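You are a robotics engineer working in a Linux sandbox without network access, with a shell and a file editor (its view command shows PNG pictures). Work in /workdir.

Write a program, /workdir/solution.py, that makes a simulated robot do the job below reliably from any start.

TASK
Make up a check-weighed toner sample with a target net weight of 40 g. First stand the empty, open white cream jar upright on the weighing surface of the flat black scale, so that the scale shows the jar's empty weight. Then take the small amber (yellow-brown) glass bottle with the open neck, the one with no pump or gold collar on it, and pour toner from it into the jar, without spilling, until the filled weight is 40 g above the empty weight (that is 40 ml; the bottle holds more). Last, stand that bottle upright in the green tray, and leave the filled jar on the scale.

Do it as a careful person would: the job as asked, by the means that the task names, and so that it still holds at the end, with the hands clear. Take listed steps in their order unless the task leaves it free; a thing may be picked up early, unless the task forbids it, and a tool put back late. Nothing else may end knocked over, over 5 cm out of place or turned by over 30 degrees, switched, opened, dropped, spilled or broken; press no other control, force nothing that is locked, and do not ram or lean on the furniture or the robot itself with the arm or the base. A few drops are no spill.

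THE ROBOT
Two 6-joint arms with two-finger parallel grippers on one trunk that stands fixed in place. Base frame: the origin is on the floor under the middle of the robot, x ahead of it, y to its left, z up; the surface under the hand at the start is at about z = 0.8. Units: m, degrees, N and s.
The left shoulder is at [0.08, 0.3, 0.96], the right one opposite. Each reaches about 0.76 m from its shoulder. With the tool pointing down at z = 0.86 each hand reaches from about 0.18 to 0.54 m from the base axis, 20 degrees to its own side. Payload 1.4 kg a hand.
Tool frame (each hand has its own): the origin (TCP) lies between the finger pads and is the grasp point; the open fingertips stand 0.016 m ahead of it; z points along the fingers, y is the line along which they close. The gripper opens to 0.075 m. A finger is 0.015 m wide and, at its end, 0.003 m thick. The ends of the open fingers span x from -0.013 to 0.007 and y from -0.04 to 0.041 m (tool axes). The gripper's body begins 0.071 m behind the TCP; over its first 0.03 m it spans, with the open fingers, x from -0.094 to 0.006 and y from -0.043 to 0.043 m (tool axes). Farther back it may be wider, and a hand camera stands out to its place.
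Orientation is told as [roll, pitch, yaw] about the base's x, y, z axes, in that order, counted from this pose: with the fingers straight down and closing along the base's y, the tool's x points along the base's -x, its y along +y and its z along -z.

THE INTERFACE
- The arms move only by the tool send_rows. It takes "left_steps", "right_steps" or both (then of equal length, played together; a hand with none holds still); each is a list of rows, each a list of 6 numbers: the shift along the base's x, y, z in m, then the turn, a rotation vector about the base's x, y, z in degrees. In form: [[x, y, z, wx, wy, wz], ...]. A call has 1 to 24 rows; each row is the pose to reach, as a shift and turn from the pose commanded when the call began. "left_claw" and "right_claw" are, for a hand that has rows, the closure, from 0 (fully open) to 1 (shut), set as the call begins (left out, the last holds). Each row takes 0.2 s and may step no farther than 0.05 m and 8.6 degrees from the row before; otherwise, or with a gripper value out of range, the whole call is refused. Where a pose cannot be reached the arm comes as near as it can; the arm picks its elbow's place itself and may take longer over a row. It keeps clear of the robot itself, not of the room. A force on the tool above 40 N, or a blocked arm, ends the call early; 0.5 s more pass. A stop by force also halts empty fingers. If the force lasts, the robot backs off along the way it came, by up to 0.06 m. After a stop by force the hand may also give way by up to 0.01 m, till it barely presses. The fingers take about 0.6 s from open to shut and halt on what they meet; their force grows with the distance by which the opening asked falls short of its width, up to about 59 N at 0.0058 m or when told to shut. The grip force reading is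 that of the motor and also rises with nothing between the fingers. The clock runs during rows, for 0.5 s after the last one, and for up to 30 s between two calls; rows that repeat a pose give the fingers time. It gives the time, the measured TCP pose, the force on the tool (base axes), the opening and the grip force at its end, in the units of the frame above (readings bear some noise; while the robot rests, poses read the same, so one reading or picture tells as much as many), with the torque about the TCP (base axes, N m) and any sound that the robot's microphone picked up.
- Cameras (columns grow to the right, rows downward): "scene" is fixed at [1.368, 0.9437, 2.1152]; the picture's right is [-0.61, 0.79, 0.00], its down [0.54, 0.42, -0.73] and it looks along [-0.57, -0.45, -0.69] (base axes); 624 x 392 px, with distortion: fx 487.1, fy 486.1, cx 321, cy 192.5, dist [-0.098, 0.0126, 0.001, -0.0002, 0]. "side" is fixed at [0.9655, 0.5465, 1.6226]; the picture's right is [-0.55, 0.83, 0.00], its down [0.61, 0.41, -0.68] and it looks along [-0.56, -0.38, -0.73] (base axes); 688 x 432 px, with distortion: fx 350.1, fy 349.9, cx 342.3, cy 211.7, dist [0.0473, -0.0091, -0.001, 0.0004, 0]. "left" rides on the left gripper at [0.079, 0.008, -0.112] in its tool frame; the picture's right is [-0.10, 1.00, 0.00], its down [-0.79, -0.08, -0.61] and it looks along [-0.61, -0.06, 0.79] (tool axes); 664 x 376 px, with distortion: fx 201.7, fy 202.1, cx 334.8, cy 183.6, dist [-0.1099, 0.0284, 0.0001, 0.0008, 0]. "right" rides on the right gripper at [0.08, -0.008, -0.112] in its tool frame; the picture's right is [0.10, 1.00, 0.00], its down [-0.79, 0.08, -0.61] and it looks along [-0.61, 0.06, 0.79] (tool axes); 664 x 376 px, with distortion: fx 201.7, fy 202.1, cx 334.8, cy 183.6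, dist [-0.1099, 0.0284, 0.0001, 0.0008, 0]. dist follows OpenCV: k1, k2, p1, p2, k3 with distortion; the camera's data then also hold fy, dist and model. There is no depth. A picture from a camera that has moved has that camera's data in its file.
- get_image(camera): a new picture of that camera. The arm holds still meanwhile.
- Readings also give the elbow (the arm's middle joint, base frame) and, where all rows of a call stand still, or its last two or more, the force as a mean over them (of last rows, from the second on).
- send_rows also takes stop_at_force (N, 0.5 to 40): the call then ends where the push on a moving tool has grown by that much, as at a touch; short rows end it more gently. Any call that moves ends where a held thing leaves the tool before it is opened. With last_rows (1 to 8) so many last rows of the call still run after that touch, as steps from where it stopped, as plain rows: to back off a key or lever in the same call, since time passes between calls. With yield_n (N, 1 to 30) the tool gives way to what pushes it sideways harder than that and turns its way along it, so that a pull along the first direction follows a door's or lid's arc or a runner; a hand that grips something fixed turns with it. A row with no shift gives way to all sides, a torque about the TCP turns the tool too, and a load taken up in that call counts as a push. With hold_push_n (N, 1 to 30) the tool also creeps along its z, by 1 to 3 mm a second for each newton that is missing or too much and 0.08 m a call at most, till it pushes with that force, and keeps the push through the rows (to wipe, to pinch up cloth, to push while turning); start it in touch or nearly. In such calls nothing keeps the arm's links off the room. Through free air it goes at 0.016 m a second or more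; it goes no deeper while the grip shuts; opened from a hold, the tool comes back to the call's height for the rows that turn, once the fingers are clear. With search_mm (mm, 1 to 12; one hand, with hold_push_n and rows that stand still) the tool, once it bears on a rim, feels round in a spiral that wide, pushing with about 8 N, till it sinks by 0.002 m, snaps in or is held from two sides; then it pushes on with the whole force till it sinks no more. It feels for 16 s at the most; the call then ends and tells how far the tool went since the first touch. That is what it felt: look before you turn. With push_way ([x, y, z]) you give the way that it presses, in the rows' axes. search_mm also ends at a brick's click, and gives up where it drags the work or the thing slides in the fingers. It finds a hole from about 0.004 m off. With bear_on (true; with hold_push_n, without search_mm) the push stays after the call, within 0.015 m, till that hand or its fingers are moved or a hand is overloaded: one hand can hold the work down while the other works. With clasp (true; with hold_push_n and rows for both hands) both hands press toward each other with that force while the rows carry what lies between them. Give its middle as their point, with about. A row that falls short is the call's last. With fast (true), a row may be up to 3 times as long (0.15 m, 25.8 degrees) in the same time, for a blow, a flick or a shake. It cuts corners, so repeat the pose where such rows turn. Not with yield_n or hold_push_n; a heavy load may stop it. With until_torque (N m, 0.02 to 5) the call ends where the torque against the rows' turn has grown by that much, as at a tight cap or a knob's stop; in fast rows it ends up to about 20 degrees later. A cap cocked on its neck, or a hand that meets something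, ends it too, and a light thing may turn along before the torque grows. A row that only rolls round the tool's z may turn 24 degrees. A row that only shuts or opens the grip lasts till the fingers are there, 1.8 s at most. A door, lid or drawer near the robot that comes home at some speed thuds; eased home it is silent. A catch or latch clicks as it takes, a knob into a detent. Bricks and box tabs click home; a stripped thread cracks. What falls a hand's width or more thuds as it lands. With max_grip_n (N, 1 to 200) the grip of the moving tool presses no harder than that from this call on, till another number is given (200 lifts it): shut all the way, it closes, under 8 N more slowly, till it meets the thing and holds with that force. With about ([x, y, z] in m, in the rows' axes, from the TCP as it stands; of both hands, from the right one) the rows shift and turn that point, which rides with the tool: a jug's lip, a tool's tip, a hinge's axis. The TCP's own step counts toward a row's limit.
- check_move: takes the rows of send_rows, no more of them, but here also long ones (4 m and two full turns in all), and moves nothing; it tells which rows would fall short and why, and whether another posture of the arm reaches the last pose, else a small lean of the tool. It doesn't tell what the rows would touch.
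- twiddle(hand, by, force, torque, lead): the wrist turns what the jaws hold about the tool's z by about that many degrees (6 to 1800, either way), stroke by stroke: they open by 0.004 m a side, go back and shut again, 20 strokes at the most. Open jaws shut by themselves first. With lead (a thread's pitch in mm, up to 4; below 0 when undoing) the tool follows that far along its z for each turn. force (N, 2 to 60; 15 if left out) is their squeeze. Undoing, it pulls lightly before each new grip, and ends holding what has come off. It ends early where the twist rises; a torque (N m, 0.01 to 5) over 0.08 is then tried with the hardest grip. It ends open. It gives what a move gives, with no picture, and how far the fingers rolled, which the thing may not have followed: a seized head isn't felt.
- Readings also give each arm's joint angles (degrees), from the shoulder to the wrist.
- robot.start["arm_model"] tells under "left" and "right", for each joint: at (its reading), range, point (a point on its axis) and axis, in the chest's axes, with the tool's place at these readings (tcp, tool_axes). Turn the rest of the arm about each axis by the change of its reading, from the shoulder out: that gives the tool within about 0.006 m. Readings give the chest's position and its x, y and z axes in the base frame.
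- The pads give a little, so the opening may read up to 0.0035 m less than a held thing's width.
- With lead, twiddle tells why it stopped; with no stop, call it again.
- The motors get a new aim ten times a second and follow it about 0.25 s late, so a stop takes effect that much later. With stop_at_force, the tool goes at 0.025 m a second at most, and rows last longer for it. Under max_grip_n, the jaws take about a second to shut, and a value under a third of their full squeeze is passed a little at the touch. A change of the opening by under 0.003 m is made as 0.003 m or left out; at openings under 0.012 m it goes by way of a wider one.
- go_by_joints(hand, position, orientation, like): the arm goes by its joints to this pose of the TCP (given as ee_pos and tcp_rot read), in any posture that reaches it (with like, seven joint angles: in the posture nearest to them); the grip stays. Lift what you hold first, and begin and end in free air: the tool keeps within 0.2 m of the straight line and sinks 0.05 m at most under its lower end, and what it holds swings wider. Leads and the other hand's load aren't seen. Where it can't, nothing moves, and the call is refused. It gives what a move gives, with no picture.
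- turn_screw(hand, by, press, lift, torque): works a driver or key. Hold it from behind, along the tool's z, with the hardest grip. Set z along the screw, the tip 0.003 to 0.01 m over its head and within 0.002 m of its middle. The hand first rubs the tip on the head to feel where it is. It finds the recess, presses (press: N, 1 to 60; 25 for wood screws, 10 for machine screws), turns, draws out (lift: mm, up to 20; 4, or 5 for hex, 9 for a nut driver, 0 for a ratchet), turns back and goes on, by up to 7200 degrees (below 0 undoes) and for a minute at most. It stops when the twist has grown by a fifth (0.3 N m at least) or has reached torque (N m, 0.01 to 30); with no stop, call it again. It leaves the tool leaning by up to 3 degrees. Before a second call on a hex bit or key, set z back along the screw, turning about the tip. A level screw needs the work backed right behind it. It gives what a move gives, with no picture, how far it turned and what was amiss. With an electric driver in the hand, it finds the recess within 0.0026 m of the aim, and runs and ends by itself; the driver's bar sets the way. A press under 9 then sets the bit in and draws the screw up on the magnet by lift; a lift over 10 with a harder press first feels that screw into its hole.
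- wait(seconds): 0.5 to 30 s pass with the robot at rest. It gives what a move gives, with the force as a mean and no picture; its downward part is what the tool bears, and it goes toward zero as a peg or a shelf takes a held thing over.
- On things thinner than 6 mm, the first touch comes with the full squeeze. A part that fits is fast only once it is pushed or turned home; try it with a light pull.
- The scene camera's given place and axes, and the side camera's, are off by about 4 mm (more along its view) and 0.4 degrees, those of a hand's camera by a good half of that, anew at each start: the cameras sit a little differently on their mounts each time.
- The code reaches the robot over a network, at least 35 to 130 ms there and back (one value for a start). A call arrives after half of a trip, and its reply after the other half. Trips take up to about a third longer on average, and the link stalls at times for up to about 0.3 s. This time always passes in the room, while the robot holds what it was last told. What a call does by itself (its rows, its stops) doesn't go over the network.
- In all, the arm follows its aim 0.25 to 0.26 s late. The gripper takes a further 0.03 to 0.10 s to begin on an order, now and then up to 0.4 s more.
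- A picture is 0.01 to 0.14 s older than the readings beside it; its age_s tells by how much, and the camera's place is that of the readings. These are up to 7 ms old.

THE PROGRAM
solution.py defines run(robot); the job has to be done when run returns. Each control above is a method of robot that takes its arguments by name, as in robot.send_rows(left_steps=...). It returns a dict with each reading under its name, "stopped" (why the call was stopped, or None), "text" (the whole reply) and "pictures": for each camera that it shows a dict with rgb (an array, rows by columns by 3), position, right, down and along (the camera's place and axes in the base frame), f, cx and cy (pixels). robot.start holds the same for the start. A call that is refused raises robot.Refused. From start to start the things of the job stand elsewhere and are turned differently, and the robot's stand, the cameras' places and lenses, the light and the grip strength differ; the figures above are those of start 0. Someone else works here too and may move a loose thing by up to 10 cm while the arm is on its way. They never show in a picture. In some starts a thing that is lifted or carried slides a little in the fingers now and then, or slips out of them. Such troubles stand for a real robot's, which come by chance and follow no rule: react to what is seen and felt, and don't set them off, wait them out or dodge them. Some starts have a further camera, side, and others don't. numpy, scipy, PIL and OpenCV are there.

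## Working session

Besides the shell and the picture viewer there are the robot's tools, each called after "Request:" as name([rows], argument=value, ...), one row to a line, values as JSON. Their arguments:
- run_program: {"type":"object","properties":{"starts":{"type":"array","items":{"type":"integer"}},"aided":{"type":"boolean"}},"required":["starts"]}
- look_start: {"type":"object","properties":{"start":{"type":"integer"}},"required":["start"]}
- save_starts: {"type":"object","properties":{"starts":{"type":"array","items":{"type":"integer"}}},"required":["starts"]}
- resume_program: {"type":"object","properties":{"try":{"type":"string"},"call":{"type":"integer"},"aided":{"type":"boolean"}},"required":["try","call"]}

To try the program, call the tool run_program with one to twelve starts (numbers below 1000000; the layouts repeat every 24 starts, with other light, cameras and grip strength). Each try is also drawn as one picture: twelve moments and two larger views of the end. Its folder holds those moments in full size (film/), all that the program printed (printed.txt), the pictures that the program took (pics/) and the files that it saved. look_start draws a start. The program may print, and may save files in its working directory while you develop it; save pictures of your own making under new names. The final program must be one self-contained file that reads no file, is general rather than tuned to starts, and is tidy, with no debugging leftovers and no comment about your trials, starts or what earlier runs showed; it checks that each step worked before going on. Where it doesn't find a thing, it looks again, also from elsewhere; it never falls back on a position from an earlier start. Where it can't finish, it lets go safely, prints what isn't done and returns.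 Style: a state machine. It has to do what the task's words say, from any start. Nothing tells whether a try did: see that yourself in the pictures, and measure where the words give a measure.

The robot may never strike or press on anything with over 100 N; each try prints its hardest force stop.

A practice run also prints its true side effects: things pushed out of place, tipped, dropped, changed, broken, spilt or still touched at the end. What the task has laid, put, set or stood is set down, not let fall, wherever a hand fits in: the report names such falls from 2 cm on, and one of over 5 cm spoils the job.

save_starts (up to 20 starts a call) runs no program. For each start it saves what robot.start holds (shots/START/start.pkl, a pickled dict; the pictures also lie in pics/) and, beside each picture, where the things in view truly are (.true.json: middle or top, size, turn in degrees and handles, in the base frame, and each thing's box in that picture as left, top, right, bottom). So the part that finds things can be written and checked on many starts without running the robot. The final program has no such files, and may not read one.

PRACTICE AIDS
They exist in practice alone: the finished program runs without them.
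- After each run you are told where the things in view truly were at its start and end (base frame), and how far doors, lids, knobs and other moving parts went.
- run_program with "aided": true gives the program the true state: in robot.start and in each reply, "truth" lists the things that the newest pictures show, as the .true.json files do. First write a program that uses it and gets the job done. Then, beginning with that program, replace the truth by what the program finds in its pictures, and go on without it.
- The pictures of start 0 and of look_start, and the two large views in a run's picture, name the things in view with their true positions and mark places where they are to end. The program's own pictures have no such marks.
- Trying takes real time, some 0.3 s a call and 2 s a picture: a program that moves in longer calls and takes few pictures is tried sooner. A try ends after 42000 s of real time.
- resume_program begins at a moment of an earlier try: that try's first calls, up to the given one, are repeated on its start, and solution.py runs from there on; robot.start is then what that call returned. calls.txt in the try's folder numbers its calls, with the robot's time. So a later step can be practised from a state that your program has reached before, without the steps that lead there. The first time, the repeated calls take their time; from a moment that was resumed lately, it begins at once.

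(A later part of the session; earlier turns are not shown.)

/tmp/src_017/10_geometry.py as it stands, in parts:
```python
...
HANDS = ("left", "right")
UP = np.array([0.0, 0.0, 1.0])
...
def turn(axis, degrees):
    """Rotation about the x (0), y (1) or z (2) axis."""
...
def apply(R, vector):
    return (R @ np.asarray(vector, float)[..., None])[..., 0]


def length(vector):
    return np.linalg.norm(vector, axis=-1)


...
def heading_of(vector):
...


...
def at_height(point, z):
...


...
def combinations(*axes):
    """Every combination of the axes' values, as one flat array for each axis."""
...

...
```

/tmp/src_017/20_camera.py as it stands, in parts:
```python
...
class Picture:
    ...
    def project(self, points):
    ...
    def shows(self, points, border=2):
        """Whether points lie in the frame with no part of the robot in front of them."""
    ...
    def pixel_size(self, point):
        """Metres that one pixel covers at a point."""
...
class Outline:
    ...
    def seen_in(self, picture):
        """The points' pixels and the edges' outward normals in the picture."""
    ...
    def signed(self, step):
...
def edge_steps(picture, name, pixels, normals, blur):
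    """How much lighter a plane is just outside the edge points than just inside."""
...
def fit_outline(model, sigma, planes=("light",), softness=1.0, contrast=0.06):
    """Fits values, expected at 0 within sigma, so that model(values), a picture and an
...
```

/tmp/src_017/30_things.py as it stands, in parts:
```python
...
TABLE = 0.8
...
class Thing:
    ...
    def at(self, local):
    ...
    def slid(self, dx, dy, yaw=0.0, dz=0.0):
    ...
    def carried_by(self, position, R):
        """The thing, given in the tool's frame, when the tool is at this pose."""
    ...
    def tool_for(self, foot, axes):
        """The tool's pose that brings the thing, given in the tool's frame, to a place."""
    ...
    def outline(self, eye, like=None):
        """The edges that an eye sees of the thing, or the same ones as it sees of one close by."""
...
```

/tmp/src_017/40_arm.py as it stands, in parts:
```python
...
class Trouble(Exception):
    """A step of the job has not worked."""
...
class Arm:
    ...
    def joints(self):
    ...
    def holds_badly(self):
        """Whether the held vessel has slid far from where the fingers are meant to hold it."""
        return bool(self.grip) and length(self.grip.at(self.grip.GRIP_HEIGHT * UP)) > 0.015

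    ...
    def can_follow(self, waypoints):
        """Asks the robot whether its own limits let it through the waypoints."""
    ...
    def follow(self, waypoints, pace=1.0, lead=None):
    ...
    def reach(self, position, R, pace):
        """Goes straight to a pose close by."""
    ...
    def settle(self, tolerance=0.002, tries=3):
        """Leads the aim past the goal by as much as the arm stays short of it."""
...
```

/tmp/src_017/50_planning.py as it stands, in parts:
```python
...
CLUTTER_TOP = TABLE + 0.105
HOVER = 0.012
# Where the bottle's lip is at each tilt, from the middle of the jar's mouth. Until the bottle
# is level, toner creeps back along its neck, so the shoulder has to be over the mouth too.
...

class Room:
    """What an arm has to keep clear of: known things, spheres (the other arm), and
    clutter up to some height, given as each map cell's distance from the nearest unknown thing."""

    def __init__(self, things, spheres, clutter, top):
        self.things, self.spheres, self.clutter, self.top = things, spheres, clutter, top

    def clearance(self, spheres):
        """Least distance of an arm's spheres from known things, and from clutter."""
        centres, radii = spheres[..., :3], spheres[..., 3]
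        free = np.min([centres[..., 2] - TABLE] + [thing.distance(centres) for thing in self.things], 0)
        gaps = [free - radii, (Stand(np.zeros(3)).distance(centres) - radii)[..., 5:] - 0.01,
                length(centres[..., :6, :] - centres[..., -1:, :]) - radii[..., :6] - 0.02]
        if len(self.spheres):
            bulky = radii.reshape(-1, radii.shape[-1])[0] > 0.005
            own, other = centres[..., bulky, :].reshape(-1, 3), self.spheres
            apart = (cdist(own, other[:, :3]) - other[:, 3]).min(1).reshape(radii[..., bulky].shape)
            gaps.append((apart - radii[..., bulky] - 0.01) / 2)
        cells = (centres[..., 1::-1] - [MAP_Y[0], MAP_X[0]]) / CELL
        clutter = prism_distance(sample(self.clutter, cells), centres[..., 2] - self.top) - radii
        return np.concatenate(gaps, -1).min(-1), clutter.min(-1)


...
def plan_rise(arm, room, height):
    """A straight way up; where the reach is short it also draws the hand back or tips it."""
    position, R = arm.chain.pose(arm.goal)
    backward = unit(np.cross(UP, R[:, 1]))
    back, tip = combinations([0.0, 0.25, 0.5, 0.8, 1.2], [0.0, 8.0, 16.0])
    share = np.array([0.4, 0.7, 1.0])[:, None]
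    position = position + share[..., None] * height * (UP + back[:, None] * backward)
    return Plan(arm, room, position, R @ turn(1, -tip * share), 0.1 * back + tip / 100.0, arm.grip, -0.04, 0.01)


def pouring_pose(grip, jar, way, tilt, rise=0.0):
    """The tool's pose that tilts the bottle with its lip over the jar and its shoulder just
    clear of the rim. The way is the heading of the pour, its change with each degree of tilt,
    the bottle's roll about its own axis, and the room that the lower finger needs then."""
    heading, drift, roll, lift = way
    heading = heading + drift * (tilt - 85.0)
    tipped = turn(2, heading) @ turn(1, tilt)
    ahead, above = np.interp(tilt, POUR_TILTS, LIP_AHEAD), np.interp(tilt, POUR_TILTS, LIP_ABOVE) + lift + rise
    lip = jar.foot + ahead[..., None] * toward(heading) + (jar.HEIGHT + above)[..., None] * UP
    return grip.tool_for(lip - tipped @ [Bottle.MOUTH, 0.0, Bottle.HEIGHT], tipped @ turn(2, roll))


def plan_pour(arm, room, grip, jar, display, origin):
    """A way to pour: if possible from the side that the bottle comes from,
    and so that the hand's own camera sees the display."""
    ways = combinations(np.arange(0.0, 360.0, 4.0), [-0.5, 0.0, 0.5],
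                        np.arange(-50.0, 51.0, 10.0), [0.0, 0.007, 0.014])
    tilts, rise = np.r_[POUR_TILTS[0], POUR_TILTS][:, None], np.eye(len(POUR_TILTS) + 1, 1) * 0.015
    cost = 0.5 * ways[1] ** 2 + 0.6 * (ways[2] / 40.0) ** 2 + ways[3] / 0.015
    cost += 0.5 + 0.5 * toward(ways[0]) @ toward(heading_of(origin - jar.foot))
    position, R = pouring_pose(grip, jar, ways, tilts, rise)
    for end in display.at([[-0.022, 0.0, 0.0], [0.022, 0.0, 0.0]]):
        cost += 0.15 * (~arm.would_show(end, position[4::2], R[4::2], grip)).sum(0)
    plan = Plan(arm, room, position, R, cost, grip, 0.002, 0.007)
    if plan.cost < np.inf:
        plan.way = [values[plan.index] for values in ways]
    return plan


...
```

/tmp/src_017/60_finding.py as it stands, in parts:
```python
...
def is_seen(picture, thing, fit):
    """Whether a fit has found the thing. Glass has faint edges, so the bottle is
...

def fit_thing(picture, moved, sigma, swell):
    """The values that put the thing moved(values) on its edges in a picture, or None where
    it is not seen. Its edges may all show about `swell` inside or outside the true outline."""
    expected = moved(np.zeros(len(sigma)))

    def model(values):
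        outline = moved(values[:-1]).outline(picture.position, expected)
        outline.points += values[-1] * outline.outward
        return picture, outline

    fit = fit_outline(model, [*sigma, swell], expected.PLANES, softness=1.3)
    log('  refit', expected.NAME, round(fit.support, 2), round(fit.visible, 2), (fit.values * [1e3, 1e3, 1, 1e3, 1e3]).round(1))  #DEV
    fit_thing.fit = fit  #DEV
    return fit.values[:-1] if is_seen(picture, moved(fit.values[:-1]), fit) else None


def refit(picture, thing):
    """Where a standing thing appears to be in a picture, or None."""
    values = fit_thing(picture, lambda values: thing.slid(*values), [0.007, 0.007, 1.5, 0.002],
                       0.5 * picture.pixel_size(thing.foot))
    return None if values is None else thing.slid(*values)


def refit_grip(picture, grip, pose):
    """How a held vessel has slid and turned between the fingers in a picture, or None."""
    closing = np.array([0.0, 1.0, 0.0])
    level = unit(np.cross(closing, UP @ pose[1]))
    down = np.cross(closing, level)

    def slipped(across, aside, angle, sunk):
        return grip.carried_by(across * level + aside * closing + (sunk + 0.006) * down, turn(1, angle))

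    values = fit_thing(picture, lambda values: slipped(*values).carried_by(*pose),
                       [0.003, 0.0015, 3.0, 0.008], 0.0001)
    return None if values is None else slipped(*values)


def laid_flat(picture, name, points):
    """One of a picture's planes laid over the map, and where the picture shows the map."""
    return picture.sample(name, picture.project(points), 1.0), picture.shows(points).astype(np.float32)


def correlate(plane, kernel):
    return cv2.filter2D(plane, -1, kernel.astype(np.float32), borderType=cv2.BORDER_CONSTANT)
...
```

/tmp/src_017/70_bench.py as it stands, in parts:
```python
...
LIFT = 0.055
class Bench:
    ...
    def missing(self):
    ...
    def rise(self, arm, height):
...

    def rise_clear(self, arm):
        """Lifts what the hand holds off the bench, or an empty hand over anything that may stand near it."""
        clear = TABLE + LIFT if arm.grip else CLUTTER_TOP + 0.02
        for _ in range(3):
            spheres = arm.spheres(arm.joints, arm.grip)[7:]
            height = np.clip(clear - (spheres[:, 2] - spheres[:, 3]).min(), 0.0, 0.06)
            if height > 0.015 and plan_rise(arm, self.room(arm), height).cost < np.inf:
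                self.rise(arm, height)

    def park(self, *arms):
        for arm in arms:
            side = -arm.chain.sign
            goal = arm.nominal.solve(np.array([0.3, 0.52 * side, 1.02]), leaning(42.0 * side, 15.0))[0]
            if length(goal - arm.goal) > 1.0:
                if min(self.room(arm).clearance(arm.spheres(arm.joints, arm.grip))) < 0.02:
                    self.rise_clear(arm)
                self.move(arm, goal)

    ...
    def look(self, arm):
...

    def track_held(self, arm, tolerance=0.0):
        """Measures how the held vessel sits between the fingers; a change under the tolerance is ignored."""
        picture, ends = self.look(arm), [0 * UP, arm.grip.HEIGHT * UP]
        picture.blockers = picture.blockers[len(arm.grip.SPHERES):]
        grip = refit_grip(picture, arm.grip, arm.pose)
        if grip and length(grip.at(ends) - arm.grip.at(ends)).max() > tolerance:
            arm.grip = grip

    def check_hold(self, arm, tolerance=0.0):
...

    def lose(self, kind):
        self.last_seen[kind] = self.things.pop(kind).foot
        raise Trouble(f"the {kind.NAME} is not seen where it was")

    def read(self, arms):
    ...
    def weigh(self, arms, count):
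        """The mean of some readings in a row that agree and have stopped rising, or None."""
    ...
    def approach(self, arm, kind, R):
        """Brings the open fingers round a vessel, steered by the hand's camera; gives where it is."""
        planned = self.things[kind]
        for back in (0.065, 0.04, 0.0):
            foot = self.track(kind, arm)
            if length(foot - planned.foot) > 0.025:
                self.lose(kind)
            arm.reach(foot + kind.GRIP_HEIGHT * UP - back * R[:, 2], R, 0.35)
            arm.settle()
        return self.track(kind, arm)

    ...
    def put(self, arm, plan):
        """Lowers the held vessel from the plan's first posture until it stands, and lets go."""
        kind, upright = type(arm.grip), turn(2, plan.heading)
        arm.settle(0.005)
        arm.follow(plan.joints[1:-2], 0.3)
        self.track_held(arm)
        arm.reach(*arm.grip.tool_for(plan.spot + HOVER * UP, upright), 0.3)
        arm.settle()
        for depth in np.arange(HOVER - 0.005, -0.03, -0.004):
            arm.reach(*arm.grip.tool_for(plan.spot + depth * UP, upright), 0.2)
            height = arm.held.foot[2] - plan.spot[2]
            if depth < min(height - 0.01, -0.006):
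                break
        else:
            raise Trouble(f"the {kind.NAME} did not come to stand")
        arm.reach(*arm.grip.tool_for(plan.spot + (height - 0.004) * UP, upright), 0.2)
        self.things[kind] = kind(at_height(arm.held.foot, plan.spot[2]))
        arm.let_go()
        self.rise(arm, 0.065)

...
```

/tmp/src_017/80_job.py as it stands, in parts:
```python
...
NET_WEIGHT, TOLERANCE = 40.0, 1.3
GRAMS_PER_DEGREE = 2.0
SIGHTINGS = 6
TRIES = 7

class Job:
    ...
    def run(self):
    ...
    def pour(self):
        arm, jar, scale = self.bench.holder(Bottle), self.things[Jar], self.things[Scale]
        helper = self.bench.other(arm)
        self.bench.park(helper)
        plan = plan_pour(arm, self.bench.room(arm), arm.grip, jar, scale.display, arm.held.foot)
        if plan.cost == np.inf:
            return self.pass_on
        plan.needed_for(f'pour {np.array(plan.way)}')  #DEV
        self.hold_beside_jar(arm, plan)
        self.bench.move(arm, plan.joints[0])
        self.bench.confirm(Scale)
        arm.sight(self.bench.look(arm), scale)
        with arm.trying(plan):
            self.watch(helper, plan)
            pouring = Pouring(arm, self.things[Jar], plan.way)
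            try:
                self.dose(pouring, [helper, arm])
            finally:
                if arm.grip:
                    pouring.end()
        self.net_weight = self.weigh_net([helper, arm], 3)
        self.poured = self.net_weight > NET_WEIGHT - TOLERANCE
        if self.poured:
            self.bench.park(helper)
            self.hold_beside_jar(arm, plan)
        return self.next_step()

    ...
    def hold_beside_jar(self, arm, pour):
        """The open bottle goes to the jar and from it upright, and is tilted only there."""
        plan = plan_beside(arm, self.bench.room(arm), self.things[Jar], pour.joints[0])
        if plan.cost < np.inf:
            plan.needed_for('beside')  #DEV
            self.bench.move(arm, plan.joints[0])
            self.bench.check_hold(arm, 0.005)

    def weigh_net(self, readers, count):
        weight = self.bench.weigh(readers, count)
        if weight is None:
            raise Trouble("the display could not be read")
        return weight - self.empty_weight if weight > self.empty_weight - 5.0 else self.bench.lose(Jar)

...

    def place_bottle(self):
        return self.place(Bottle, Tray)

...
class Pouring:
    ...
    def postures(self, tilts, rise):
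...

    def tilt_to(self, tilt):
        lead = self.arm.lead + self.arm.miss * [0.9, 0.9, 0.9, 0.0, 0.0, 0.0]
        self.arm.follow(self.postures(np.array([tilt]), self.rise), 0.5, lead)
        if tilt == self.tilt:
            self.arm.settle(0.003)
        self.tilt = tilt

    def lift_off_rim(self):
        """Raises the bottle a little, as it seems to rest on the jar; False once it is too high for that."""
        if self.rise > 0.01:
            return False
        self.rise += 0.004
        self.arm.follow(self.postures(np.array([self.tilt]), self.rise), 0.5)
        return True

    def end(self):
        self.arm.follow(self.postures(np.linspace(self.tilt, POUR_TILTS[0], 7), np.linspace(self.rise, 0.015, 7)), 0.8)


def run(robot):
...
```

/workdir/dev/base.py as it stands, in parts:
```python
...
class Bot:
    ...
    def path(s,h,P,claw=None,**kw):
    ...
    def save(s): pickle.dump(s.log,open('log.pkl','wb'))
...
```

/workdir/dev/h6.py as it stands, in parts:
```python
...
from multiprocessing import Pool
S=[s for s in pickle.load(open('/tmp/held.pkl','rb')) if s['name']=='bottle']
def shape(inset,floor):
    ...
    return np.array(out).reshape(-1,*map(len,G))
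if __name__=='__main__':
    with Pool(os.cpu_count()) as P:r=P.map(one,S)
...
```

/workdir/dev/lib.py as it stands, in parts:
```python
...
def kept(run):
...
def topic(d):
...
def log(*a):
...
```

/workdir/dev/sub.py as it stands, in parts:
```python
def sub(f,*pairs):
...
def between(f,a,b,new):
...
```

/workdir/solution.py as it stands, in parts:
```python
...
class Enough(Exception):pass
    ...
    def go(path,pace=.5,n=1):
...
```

```bash
cd /workdir/dev; cat sub.py; cat > h11.py <<'E'
from fd import *
from multiprocessing import Pool
S=pickle.load(open('/tmp/held.pkl','rb'))
R_=.022
class B2(Bottle):
    SIDES=[(R_,.005,R_,.058,8),(R_,.059,.0095,.073,4),(.0093,.074,.0093,.088,4),(.0197,.006,.0197,.056,8),(.0197,.058,.0072,.072,4),(.0072,.074,.0072,.086,2)]
    ARCS=[(.021,.0003,1,0,7),(.0197,.0045,1,0,7),(.0093,.088,-1,0,3)]
shifts=np.stack(combinations(np.arange(-20,15,2),[-1.2,-.6,0,.6,1.2],np.arange(-30,11)),1)/1000
def one(s):
    cv2.setNumThreads(0);p=topic(s['d']);out=[]
    for K in (Bottle,B2) if s['name']=='bottle' else (Jar,Jar):
        held=K(*s['first']).carried_by(*s['pose']);o=held.outline(p.position);n=o.seen_in(p)[1];px=p.project(o.points+(shifts@held.axes.T)[:,None])
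        l=edge_steps(p,'light',px,n,.7);a=edge_steps(p,'amber',px,n,1.0)
        out+=[np.tanh(o.signed(l)/.09).sum(1),np.tanh(np.abs(a)/.15).sum(1),np.tanh(-a/.15).sum(1)]
    return np.float32(out)
if __name__=='__main__':
    with Pool(2) as P:r=np.array(P.map(one,S))
    np.save('/tmp/h11.npy',r)
    bad=np.array([s['run'][-2:] in('70','59') for s in S]);isb=np.array([s['name']=='bottle' for s in S])
    for kind,w in[(isb,w) for w in([1,0,0,0,0,0],[1,.5,0,0,0,0],[1,0,.5,0,0,0],[0,0,0,1,0,0],[0,0,0,1,.5,0],[0,0,0,1,1,0],[0,0,0,1,0,.5],[0,0,0,1,0,1])]+[(~isb,[1,0,0,0,0,0])]:
        sc=np.einsum('l,nlk->nk',w,r);ok=kind&~(bad&isb)
        est=lambda x0,z0:shifts[(sc-length((shifts-[x0/1e3,0,z0/1e3])*[400,0,200])).argmax(1)][:,::2]*1e3
        v=est(0,0);print(w,'mean',v[ok].mean(0).round(1),'sd',v[ok].std(0).round(1),'max',np.abs(v[ok]).max(0),v[bad&kind].round().tolist(),[round(float((length(est(x0,z0)[ok])>6.5).mean()),2) for x0,z0 in((0,0),(0,10),(0,25),(10,0),(-10,0),(0,-10))])
    print([(s['run'][-2:],s['i'],x.tolist(),(s['shift'][::2]*1e3).round().tolist()) for s,x in zip(S,v) if s['name']=='jar' and (length(x)>3 or length(s['shift'])>.006)])
    print(np.round([s['dtilt'] for s in S if s['run']>'017' and 86<s['tilt']<92]))
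E
OMP_NUM_THREADS=1 OPENBLAS_NUM_THREADS=1 python h11.py
```

```text
def sub(f,*pairs):
    f='/workdir/src/'+f if not f.startswith('/') else f
    s=open(f).read()
    for a,b in pairs:
        assert s.count(a)==1,(f,s.count(a),a)
        s=s.replace(a,b)
    open(f,'w').write(s)
def between(f,a,b,new):
    f='/workdir/src/'+f if not f.startswith('/') else f
    s=open(f).read();i=s.index(a);j=s.index(b,i+1) if b else len(s)
    open(f,'w').write(s[:i]+new+s[j:])
[1, 0, 0, 0, 0, 0] mean [0.4 0. ] sd [1.9 1.9] max [10.  7.] [[-4.0, -23.0], [0.0, 8.0], [0.0, 2.0], [-8.0, 7.0]] [0.02, 0.04, 0.08, 0.54, 0.13, 0.05]
[1, 0.5, 0, 0, 0, 0] mean [ 1.2 -0.2] sd [2.2 1.7] max [10.  5.] [[-4.0, -23.0], [0.0, 8.0], [0.0, 2.0], [-10.0, 9.0]] [0.04, 0.07, 0.11, 0.5, 0.04, 0.06]
[1, 0, 0.5, 0, 0, 0] mean [ 1.1 -0.3] sd [2.3 1.6] max [10.  5.] [[-4.0, -23.0], [0.0, 8.0], [0.0, 2.0], [-10.0, 9.0]] [0.04, 0.05, 0.12, 0.46, 0.03, 0.05]
[0, 0, 0, 1, 0, 0] mean [-0.2  0.2] sd [1.9 1.8] max [6. 5.] [[-4.0, -23.0], [0.0, 8.0], [-4.0, 8.0], [-8.0, 9.0]] [0.0, 0.04, 0.07, 0.5, 0.19, 0.02]
[0, 0, 0, 1, 0.5, 0] mean [0.2 0.4] sd [2.  1.6] max [6. 6.] [[-10.0, -24.0], [0.0, 8.0], [-2.0, 8.0], [-8.0, 9.0]] [0.03, 0.06, 0.1, 0.46, 0.02, 0.05]
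[0, 0, 0, 1, 1, 0] mean [0.8 0.6] sd [2.4 1.6] max [8. 6.] [[-10.0, -24.0], [0.0, 8.0], [-2.0, 8.0], [-8.0, 9.0]] [0.05, 0.1, 0.17, 0.45, 0.04, 0.08]
[0, 0, 0, 1, 0, 0.5] mean [-0.1  0.3] sd [1.8 1.6] max [8. 6.] [[-4.0, -23.0], [0.0, 8.0], [-4.0, 8.0], [-8.0, 9.0]] [0.02, 0.05, 0.08, 0.36, 0.01, 0.02]
[0, 0, 0, 1, 0, 1] mean [0.6 0.3] sd [2.2 1.7] max [8. 6.] [[-4.0, -23.0], [0.0, 8.0], [-2.0, 7.0], [-8.0, 9.0]] [0.04, 0.08, 0.13, 0.36, 0.04, 0.05]
[1, 0, 0, 0, 0, 0] mean [-0.9 -1.9] sd [1.3 5. ] max [ 4. 25.] [[0.0, 1.0], [0.0, 1.0], [0.0, 0.0], [0.0, 0.0]] [0.13, 0.13, 0.13, 0.13, 0.13, 0.13]
[('24', 46, [-4.0, 1.0], [-3.0, 1.0]), ('32', 33, [-2.0, -8.0], [-5.0, -10.0]), ('32', 38, [0.0, -9.0], [-3.0, -6.0]), ('51', 33, [-4.0, 0.0], [-4.0, -3.0]), ('51', 42, [2.0, -25.0], [-1.0, -24.0]), ('55', 33, [-4.0, -17.0], [-4.0, -19.0]), ('51', 39, [0.0, -12.0], [0.0, -9.0]), ('51', 44, [0.0, -11.0], [-1.0, -12.0]), ('68', 33, [-2.0, 0.0], [-4.0, -6.0])]
[-3. -1. -1. -0. -3. -1. -0. -0. -1.]
```

```bash
cd /workdir/dev; cat > h12.py <<'E'
from fd import *
from h11 import B2
import glob,re
from multiprocessing import Pool
def one(run):
    cv2.setNumThreads(0)
    txt=open(f'../runs/{run}/log.txt').read();off=np.array(re.findall(r'scale err \[(.*?)\]',txt)[0].split(),float)/1e3
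    out=[];rng=np.random.default_rng(1);K=kept(run)
    for i,d in enumerate(K):
        if d['hand'] not in HANDS or 'bottle' not in d['true'] or d.get('held') or not re.search('approach|examine|place/track',d['tag']):continue
        if run.endswith('59') and i>72:break
        p=topic(d);foot=at_height(d['true']['bottle'][0]-off,round(d['true']['bottle'][0][2]/.004)*.004)
        dist=length(foot-p.position)
        if dist>.33 or not p.shows(foot+.04*UP,20) or abs(foot[2]-.802)>.004:continue
        row=[dist]
        g=foot+np.r_[rng.normal(0,.003 if 'approach' in d['tag'] else .007,2),0]
        for Kd in(Bottle,B2):
            th=Kd(g);v=fit_thing(p,lambda values:th.slid(*values),[.007,.007,1.5,.002],.5*p.pixel_size(foot));f=fit_thing.fit
            e=(g+[*f.values[:2],f.values[3]]-foot)@turn(2,heading_of(foot-p.position))
            row+=[v is not None,f.support,is_seen.tint,*(e*1e3)]
        out.append(row)
    return out
if __name__=='__main__':
    with Pool(2) as P:r=np.array(sum(P.map(one,sorted(os.path.basename(r) for r in glob.glob('../runs/01[5-7]_*'))),[]))
    for lo,hi in((0,.155),(.155,.2),(.2,.25),(.25,.33)):
        m=r[(r[:,0]>lo)&(r[:,0]<hi)]
        for k in(1,7):
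            x=m[:,k:k+6];ok=x[:,0]>0;print(lo,len(m),x[:,:3].mean(0).round(2),np.percentile(x[:,1],[0,5]).round(2),x[ok,3:].mean(0).round(1),x[ok,3:].std(0).round(1),np.abs(x[ok,3:]).max(0).round(1))
E
OMP_NUM_THREADS=1 OPENBLAS_NUM_THREADS=1 python h12.py
```

```text
0 27 [1.   0.53 0.88] [0.4  0.47] [0.1 0.3 1.9] [1.7 2.2 2.9] [3.4 6.1 8.3]
0 27 [0.93 0.43 0.88] [0.34 0.37] [-0.6  0.3  2. ] [2.4 2.1 2.8] [5.3 6.2 8.7]
0.155 52 [0.98 0.53 0.86] [0.37 0.43] [2.4 0.5 2. ] [2.8 2.7 2.6] [9.9 7.1 7.9]
0.155 52 [1.   0.48 0.87] [0.39 0.41] [1.8 0.6 2.3] [2.9 2.6 2.9] [9.9 6.8 8.8]
0.2 40 [0.98 0.55 0.84] [0.37 0.44] [1.6 0.7 1.1] [3.3 2.2 2.8] [8.4 5.9 7.7]
0.2 40 [0.98 0.5  0.83] [0.42 0.44] [1.7 0.7 1.1] [3.5 2.2 2.8] [9.5 6.  7.9]
0.25 70 [0.99 0.53 0.83] [0.29 0.43] [ 1.6  0.7 -0.6] [3.9 2.  1. ] [10.5  7.5  3. ]
0.25 70 [1.   0.49 0.84] [0.39 0.41] [ 1.3  0.7 -0.7] [4.4 2.1 1.1] [11.8  7.4  3.2]
```

```bash
cd /workdir/dev; cat > h13.py <<'E'
from h11 import *
r=np.load('/tmp/h11.npy');bad=np.array([s['run'][-2:] in('70','59') for s in S]);isb=np.array([s['name']=='bottle' for s in S]);up=np.array([s['tilt']<64 for s in S])
for w in([1,0,0,0,0,0],[1,0,.5,0,0,0],[0,0,0,1,0,0],[0,0,0,1,0,.5]):
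  for px in(400,700,1000):
    sc=np.einsum('l,nlk->nk',w,r);ok=isb&~bad&up
    est=lambda x0,z0:shifts[(sc-length((shifts-[x0/1e3,0,z0/1e3])*[px,0,200])).argmax(1)][:,::2]*1e3
    v=est(0,0);print(w,px,ok.sum(),'sd',v[ok].std(0).round(1),'top',np.sort(length(v[ok]))[-4:].round(1),np.sort(length(v[isb&~bad&~up]))[-3:].round(1),v[bad&isb].round().tolist(),[round(float((length(est(x0,z0)[ok])>6.5).mean()),2) for x0,z0 in((0,10),(0,25),(10,0),(-10,0),(0,-10))])
E
python h13.py
```

```text
[1, 0, 0, 0, 0, 0] 400 96 sd [2.2 1.8] top [ 6.3  7.2  7.2 10.2] [6.4 7.3 7.8] [[-4.0, -23.0], [0.0, 8.0], [0.0, 2.0], [-8.0, 7.0]] [0.07, 0.09, 0.57, 0.07, 0.06]
[1, 0, 0, 0, 0, 0] 700 96 sd [1.3 1.8] top [5. 5. 5. 5.] [4.5 5.4 6.3] [[-4.0, -23.0], [0.0, 8.0], [0.0, 2.0], [-8.0, 7.0]] [0.01, 0.04, 0.89, 0.27, 0.01]
[1, 0, 0, 0, 0, 0] 1000 96 sd [0.8 1.8] top [4.5 5.  5.  5. ] [4.  5.4 6.3] [[0.0, -3.0], [0.0, 8.0], [0.0, 2.0], [0.0, 5.0]] [0.0, 0.01, 0.96, 0.61, 0.0]
[1, 0, 0.5, 0, 0, 0] 400 96 sd [2.6 1.7] top [ 7.2  8.1 10.  10.2] [ 6.3 10.  10. ] [[-4.0, -23.0], [0.0, 8.0], [0.0, 2.0], [-10.0, 9.0]] [0.07, 0.17, 0.56, 0.04, 0.08]
[1, 0, 0.5, 0, 0, 0] 700 96 sd [1.8 1.7] top [5.  6.1 6.3 8.1] [4.5 4.5 5. ] [[-2.0, -23.0], [0.0, 8.0], [0.0, 2.0], [-10.0, 9.0]] [0.03, 0.05, 0.79, 0.01, 0.03]
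[1, 0, 0.5, 0, 0, 0] 1000 96 sd [1.3 1.8] top [5.  5.  5.  6.1] [4. 5. 5.] [[-2.0, -23.0], [0.0, 8.0], [0.0, 2.0], [0.0, 5.0]] [0.0, 0.02, 0.9, 0.08, 0.0]
[0, 0, 0, 1, 0, 0] 400 96 sd [1.8 1.8] top [5.7 5.7 6.3 7.2] [5.7 5.7 6.3] [[-4.0, -23.0], [0.0, 8.0], [-4.0, 8.0], [-8.0, 9.0]] [0.02, 0.04, 0.51, 0.11, 0.0]
[0, 0, 0, 1, 0, 0] 700 96 sd [1.3 1.8] top [5.  5.4 6.  6.3] [5.4 5.7 6.3] [[-4.0, -23.0], [0.0, 8.0], [0.0, 1.0], [0.0, 6.0]] [0.0, 0.01, 0.8, 0.34, 0.0]
[0, 0, 0, 1, 0, 0] 1000 96 sd [0.7 1.7] top [4. 4. 5. 6.] [5.  5.  5.4] [[-2.0, -23.0], [0.0, 8.0], [0.0, 1.0], [0.0, 6.0]] [0.0, 0.0, 0.94, 0.65, 0.0]
[0, 0, 0, 1, 0, 0.5] 400 96 sd [2.1 1.6] top [6.3 7.2 7.2 8.9] [5.7 6.3 7.2] [[-4.0, -23.0], [0.0, 8.0], [-4.0, 8.0], [-8.0, 9.0]] [0.05, 0.1, 0.47, 0.03, 0.04]
[0, 0, 0, 1, 0, 0.5] 700 96 sd [1.2 1.5] top [4. 4. 4. 4.] [4.  4.5 5.7] [[-4.0, -23.0], [0.0, 8.0], [-2.0, 8.0], [0.0, 6.0]] [0.01, 0.04, 0.69, 0.0, 0.02]
[0, 0, 0, 1, 0, 0.5] 1000 96 sd [0.8 1.6] top [3.6 4.  4.  4. ] [4. 4. 4.] [[-2.0, -23.0], [0.0, 8.0], [0.0, 7.0], [0.0, 6.0]] [0.0, 0.01, 0.82, 0.1, 0.0]
```

```bash
cd /workdir/dev; cat > /tmp/e1.py <<'E'
from sub import *
between('60_finding.py','def fit_thing(','def laid_flat(','''def refit(picture, thing):
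    """Where a standing thing appears to be in a picture, or None.
    Its edges may all show about half a pixel inside or outside the true outline."""
    def model(values):
        outline = thing.slid(*values[:4]).outline(picture.position, thing)
        outline.points += values[4] * outline.outward
        return picture, outline

    sigma = [0.007, 0.007, 1.5, 0.002, 0.5 * picture.pixel_size(thing.foot)]
    fit = fit_outline(model, sigma, thing.PLANES, softness=1.3)
    log('  refit', thing.NAME, round(fit.support, 2), round(fit.visible, 2), (fit.values * [1e3, 1e3, 1, 1e3, 1e3]).round(1))  #DEV
    found = thing.slid(*fit.values[:4])
    return found if is_seen(picture, found, fit) else None


def slide_of(picture, vessel):
    """How far a held vessel appears to have slid between the fingers, in its own axes."""
    slides = np.stack(combinations(np.linspace(-0.02, 0.014, 18), np.linspace(-0.0012, 0.0012, 5),
                                   np.linspace(-0.03, 0.012, 43)), 1)
    outline = vessel.outline(picture.position)
    pixels = picture.project(outline.points + apply(vessel.axes, slides)[:, None])
    steps = edge_steps(picture, "light", pixels, outline.seen_in(picture)[1], 0.7)
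    score = np.tanh(outline.signed(steps) / 0.09).sum(1) - length(slides * [700.0, 0.0, 200.0])
    return slides[score.argmax()] * [1.0, 0.0, 1.0]


''')
between('70_bench.py','    def track_held(','    def lose(','''    def check_hold(self, arm):
        """Makes sure that the held vessel has not slid between the fingers, or else notes how far it has."""
        slide = slide_of(self.look(arm), arm.held)
        log('  slide', slide * 1e3)  #DEV
        if length(slide) > 0.0065:
            arm.grip = type(arm.grip)(arm.grip.at(slide), arm.grip.axes)
            raise Trouble(f"the {arm.grip.NAME} has slid in the {arm.hand} hand")

''')
between('70_bench.py','    def rise_clear(','    def park(','''    def rise_clear(self, arm):
        """Lifts what the hand holds off the bench, or an empty hand over anything
        that may stand near it, as far as there is room above."""
        clear, room = TABLE + LIFT if arm.grip else CLUTTER_TOP + 0.02, self.room(arm)
        for _ in range(3):
            spheres = arm.spheres(arm.joints, arm.grip)[7:]
            height = np.clip(clear - (spheres[:, 2] - spheres[:, 3]).min(), 0.0, 0.06)
            plan = plan_rise(arm, room, height)
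            if height > 0.015 and plan.cost < np.inf:
                before, after = room.clearance(arm.spheres(np.array([arm.joints, plan.joints[-1]]), arm.grip))[0]
                if after > min(before - 0.005, 0.02) and arm.can_follow(plan.joints):
                    self.rise(arm, height)

''')
sub('70_bench.py',('for back in (0.065, 0.04, 0.0):','for back in (0.065, 0.04, 0.01, 0.0):'),
('''        arm.settle(0.005)
        arm.follow(plan.joints[1:-2], 0.3)
        self.track_held(arm)
        arm.reach(*arm.grip.tool_for(plan.spot + HOVER * UP, upright), 0.3)
''','''        arm.settle(0.005)
        self.check_hold(arm)
        arm.follow(plan.joints[1:-1], 0.3)
'''))
sub('40_arm.py',('length(self.grip.at(self.grip.GRIP_HEIGHT * UP)) > 0.015','length(self.grip.at((self.grip.GRIP_HEIGHT + 0.003) * UP)) > 0.012'))
between('50_planning.py','# Where the bottle\'s lip','\n\nclass Room','''# Where the bottle's lip is at each tilt, from the middle of the jar's mouth; the stream arches ahead of it.
POUR_TILTS = np.array([58.0, 71.0, 81.0, 91.0, 97.0, 104.0])
LIP_AHEAD = np.array([0.005, 0.005, 0.0, -0.005, -0.006, -0.006])
LIP_ABOVE = np.array([0.06, 0.039, 0.027, 0.018, 0.015, 0.018])
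''')
sub('50_planning.py',('0.1 * back + tip / 100.0, arm.grip, -0.04, 0.01)','back + tip / 25.0, arm.grip, -0.04, 0.01)'),
('''    ahead, above = np.interp(tilt, POUR_TILTS, LIP_AHEAD), np.interp(tilt, POUR_TILTS, LIP_ABOVE) + lift + rise
''','''    ahead = np.interp(tilt, POUR_TILTS, LIP_AHEAD) - 0.3 * lift
    above = np.interp(tilt, POUR_TILTS, LIP_ABOVE) + lift + rise
'''),
('''    tilts, rise = np.r_[POUR_TILTS[0], POUR_TILTS][:, None], np.eye(len(POUR_TILTS) + 1, 1) * 0.015
''',''),('pouring_pose(grip, jar, ways, tilts, rise)','pouring_pose(grip, jar, ways, POUR_TILTS[:, None])'))
sub('80_job.py',('self.bench.check_hold(arm, 0.005)','self.bench.check_hold(arm)'),
('GRAMS_PER_DEGREE = 2.0\n','GRAMS_PER_DEGREE = 2.0\nBRINK_TILT, LEVEL_TILT = 71.0, 91.0\n'),
('self.net_weight = self.weigh_net([helper, arm], 3)','self.note_weight(self.bench.weigh([helper, arm], 3))'))
between('80_job.py','    def weigh_net(','    def place_bottle(','''    def note_weight(self, weight):
        if weight is None:
            raise Trouble("the display could not be read")
        if weight < self.empty_weight - 5.0:
            self.bench.lose(Jar)
        self.net_weight = weight - self.empty_weight

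    def dose(self, pouring, readers):
        """Tilts further in steps that give no more than is still missing. Toner creeps back
        along a neck that is not yet level, so from the brink of pouring it gets there in one go."""
        self.note_weight(self.bench.weigh(readers, 2))
        while self.net_weight < NET_WEIGHT - 0.6:
            if pouring.tilt >= (POUR_TILTS[-1] + 6.0 if self.net_weight > 2.0 else LEVEL_TILT):
                raise Trouble("no more toner comes")
            self.bench.check_hold(pouring.arm)
            step = (NET_WEIGHT - self.net_weight) / GRAMS_PER_DEGREE
            stop = BRINK_TILT if pouring.tilt < BRINK_TILT else LEVEL_TILT
            tilt = max(min(pouring.tilt + step, stop), pouring.tilt + np.clip(0.8 * step, 0.6, 3.0))
            likely = self.empty_weight + self.net_weight + (tilt - pouring.tilt) * GRAMS_PER_DEGREE
            pouring.tilt_to(tilt)
            weight = self.bench.weigh(readers, 2 if tilt <= BRINK_TILT else 3)
            while (weight is None or weight > likely + 8.0) and pouring.lift_off_rim():
                log('  TOUCH', weight)  #DEV
                weight = self.bench.weigh(readers, 3)
            self.note_weight(weight)
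            log('  POUR', round(pouring.tilt, 1), round(float(pouring.arm.held.tilt), 1), round(self.net_weight, 1), self.bench.reading['t'], ((pouring.arm.held.at([.008, 0, .088]) - pouring.jar.foot - .056 * UP) @ turn(2, pouring.way[0]) * 1e3).round())  #DEV

''')
between('80_job.py','    def tilt_to(','    def lift_off_rim','''    def tilt_to(self, tilt):
        lead = self.arm.lead + self.arm.miss * [0.9, 0.9, 0.9, 0.0, 0.0, 0.0]
        pace = 1.1 if tilt - self.tilt > 14.0 else 0.4
        self.arm.follow(self.postures(np.linspace(self.tilt, tilt, 3)[1:], self.rise), pace, lead)
        self.tilt = tilt

''')
sub('80_job.py',('np.linspace(self.rise, 0.015, 7)), 0.8)','np.linspace(self.rise, 0.0, 7)), 0.8)'))
E
PYTHONPATH=. python /tmp/e1.py; grep -n 'track_held\|fit_thing\|refit_grip\|weigh_net' ../src/* fake.py; cat fake.py
```

```text
fake.py:36:refit_grip=lambda p,g,pose:g
# crude offline robot: perfect arms, still pictures; catches coding errors
import sys,os,pickle,json,glob,numpy as np
os.makedirs('/tmp/fk'+sys.argv[1],exist_ok=True);sys.path.insert(0,'/workdir/dev');os.chdir('/tmp/fk'+sys.argv[1])
exec(open('/workdir/solution.py').read())
from layouts import layout
n=int(sys.argv[1]);L=layout(n)
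TRUTH.update({Scale:Scale(at_height(L['scale'],.8),turn(2,L['yaw'])),Jar:Jar(L['jar']),Bottle:Bottle(L['bottle']),Tray:Tray(at_height(L['tray'],.8),turn(2,L['trayyaw']))})
keep=lambda *a,**k:None
class Fake:
    class Refused(Exception):pass
    def __init__(s):
        s.start=pickle.load(open(f'/workdir/shots/{n}/start.pkl','rb'));s.r=dict(s.start);s.aim={};s.held={};s.tilt=0
        for h in HANDS:s.aim[h]=np.array(s.r[h+'_ee_pos']),Rotation.from_euler('xyz',s.r[h+'_tcp_rot'],degrees=True).as_matrix()@FINGERS_DOWN
    def get_image(s,camera):return s.start
    def check_move(s,**k):return {}
    def wait(s,seconds):s.r['t']+=seconds;return dict(s.r)
    def send_rows(s,**k):
        for h in HANDS:
            if h+'_steps' in k:
                rows=np.array(k[h+'_steps']);assert len(rows)<=24;Rs=from_rotvec(np.r_[np.zeros((1,3)),rows[:,3:]])
                assert length(np.diff(np.r_[np.zeros((1,3)),rows[:,:3]],axis=0)).max()<.05 and length(to_rotvec(Rs[1:]@Rs[:-1].swapaxes(1,2))).max()<8.6
                p,R=s.aim[h]=s.aim[h][0]+rows[-1,:3],Rs[-1]@s.aim[h][1];c=k.get(h+'_claw')
                if c==1:
                    kind=min((Jar,Bottle),key=lambda k:length(TRUTH[k].foot-p));s.held[h]=TRUTH[kind].seen_from(p,R);s.r[h+'_finger_gap']=2*kind.RADIUS-.002
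                if c==0:s.held.pop(h,None);s.r[h+'_finger_gap']=.075
                if h in s.held:
                    t=s.held[h].carried_by(p,R);floor=.818 if TRUTH[Scale].distance(at_height(t.foot,.81))<0 else .802
                    p=p+UP*max(0,floor-t.foot[2]);TRUTH[type(t)]=s.held[h].carried_by(p,R);s.tilt=max(s.tilt,t.tilt)
                s.r[h+'_ee_pos']=p;s.r[h+'_tcp_rot']=Rotation.from_matrix(R@FINGERS_DOWN).as_euler('xyz',degrees=True);s.r['t']=round(s.r['t']+.6+.2*len(rows),1)
        return dict(s.r)
robot=Fake()
def sight(s,p,sc):
    s.sightings.append((s.joints,sc,Thing(*s.camera_pose(s.joints,np.zeros(18))).seen_from(*TRUTH[Scale].pose),np.diag(VIEW_SPREAD**-2)));s.refine_error()
Arm.sight=sight
recognise=lambda p,g,_:TRUTH[type(g)]
refit_grip=lambda p,g,pose:g
Bench.confirm=lambda s,k:None
Bench.map_clutter=lambda s:setattr(s,'clutter',clutter_map(s.overview().values(),s.things.values()))
refit=lambda p,t,*a:type(t)(TRUTH[type(t)].foot,t.axes)
read_display=lambda p,s:40+int(max(0,robot.tilt-73)*1.8)
import time;t=time.time();run(robot);print(n,'sim',robot.r['t'],'cpu',round(time.time()-t))
```

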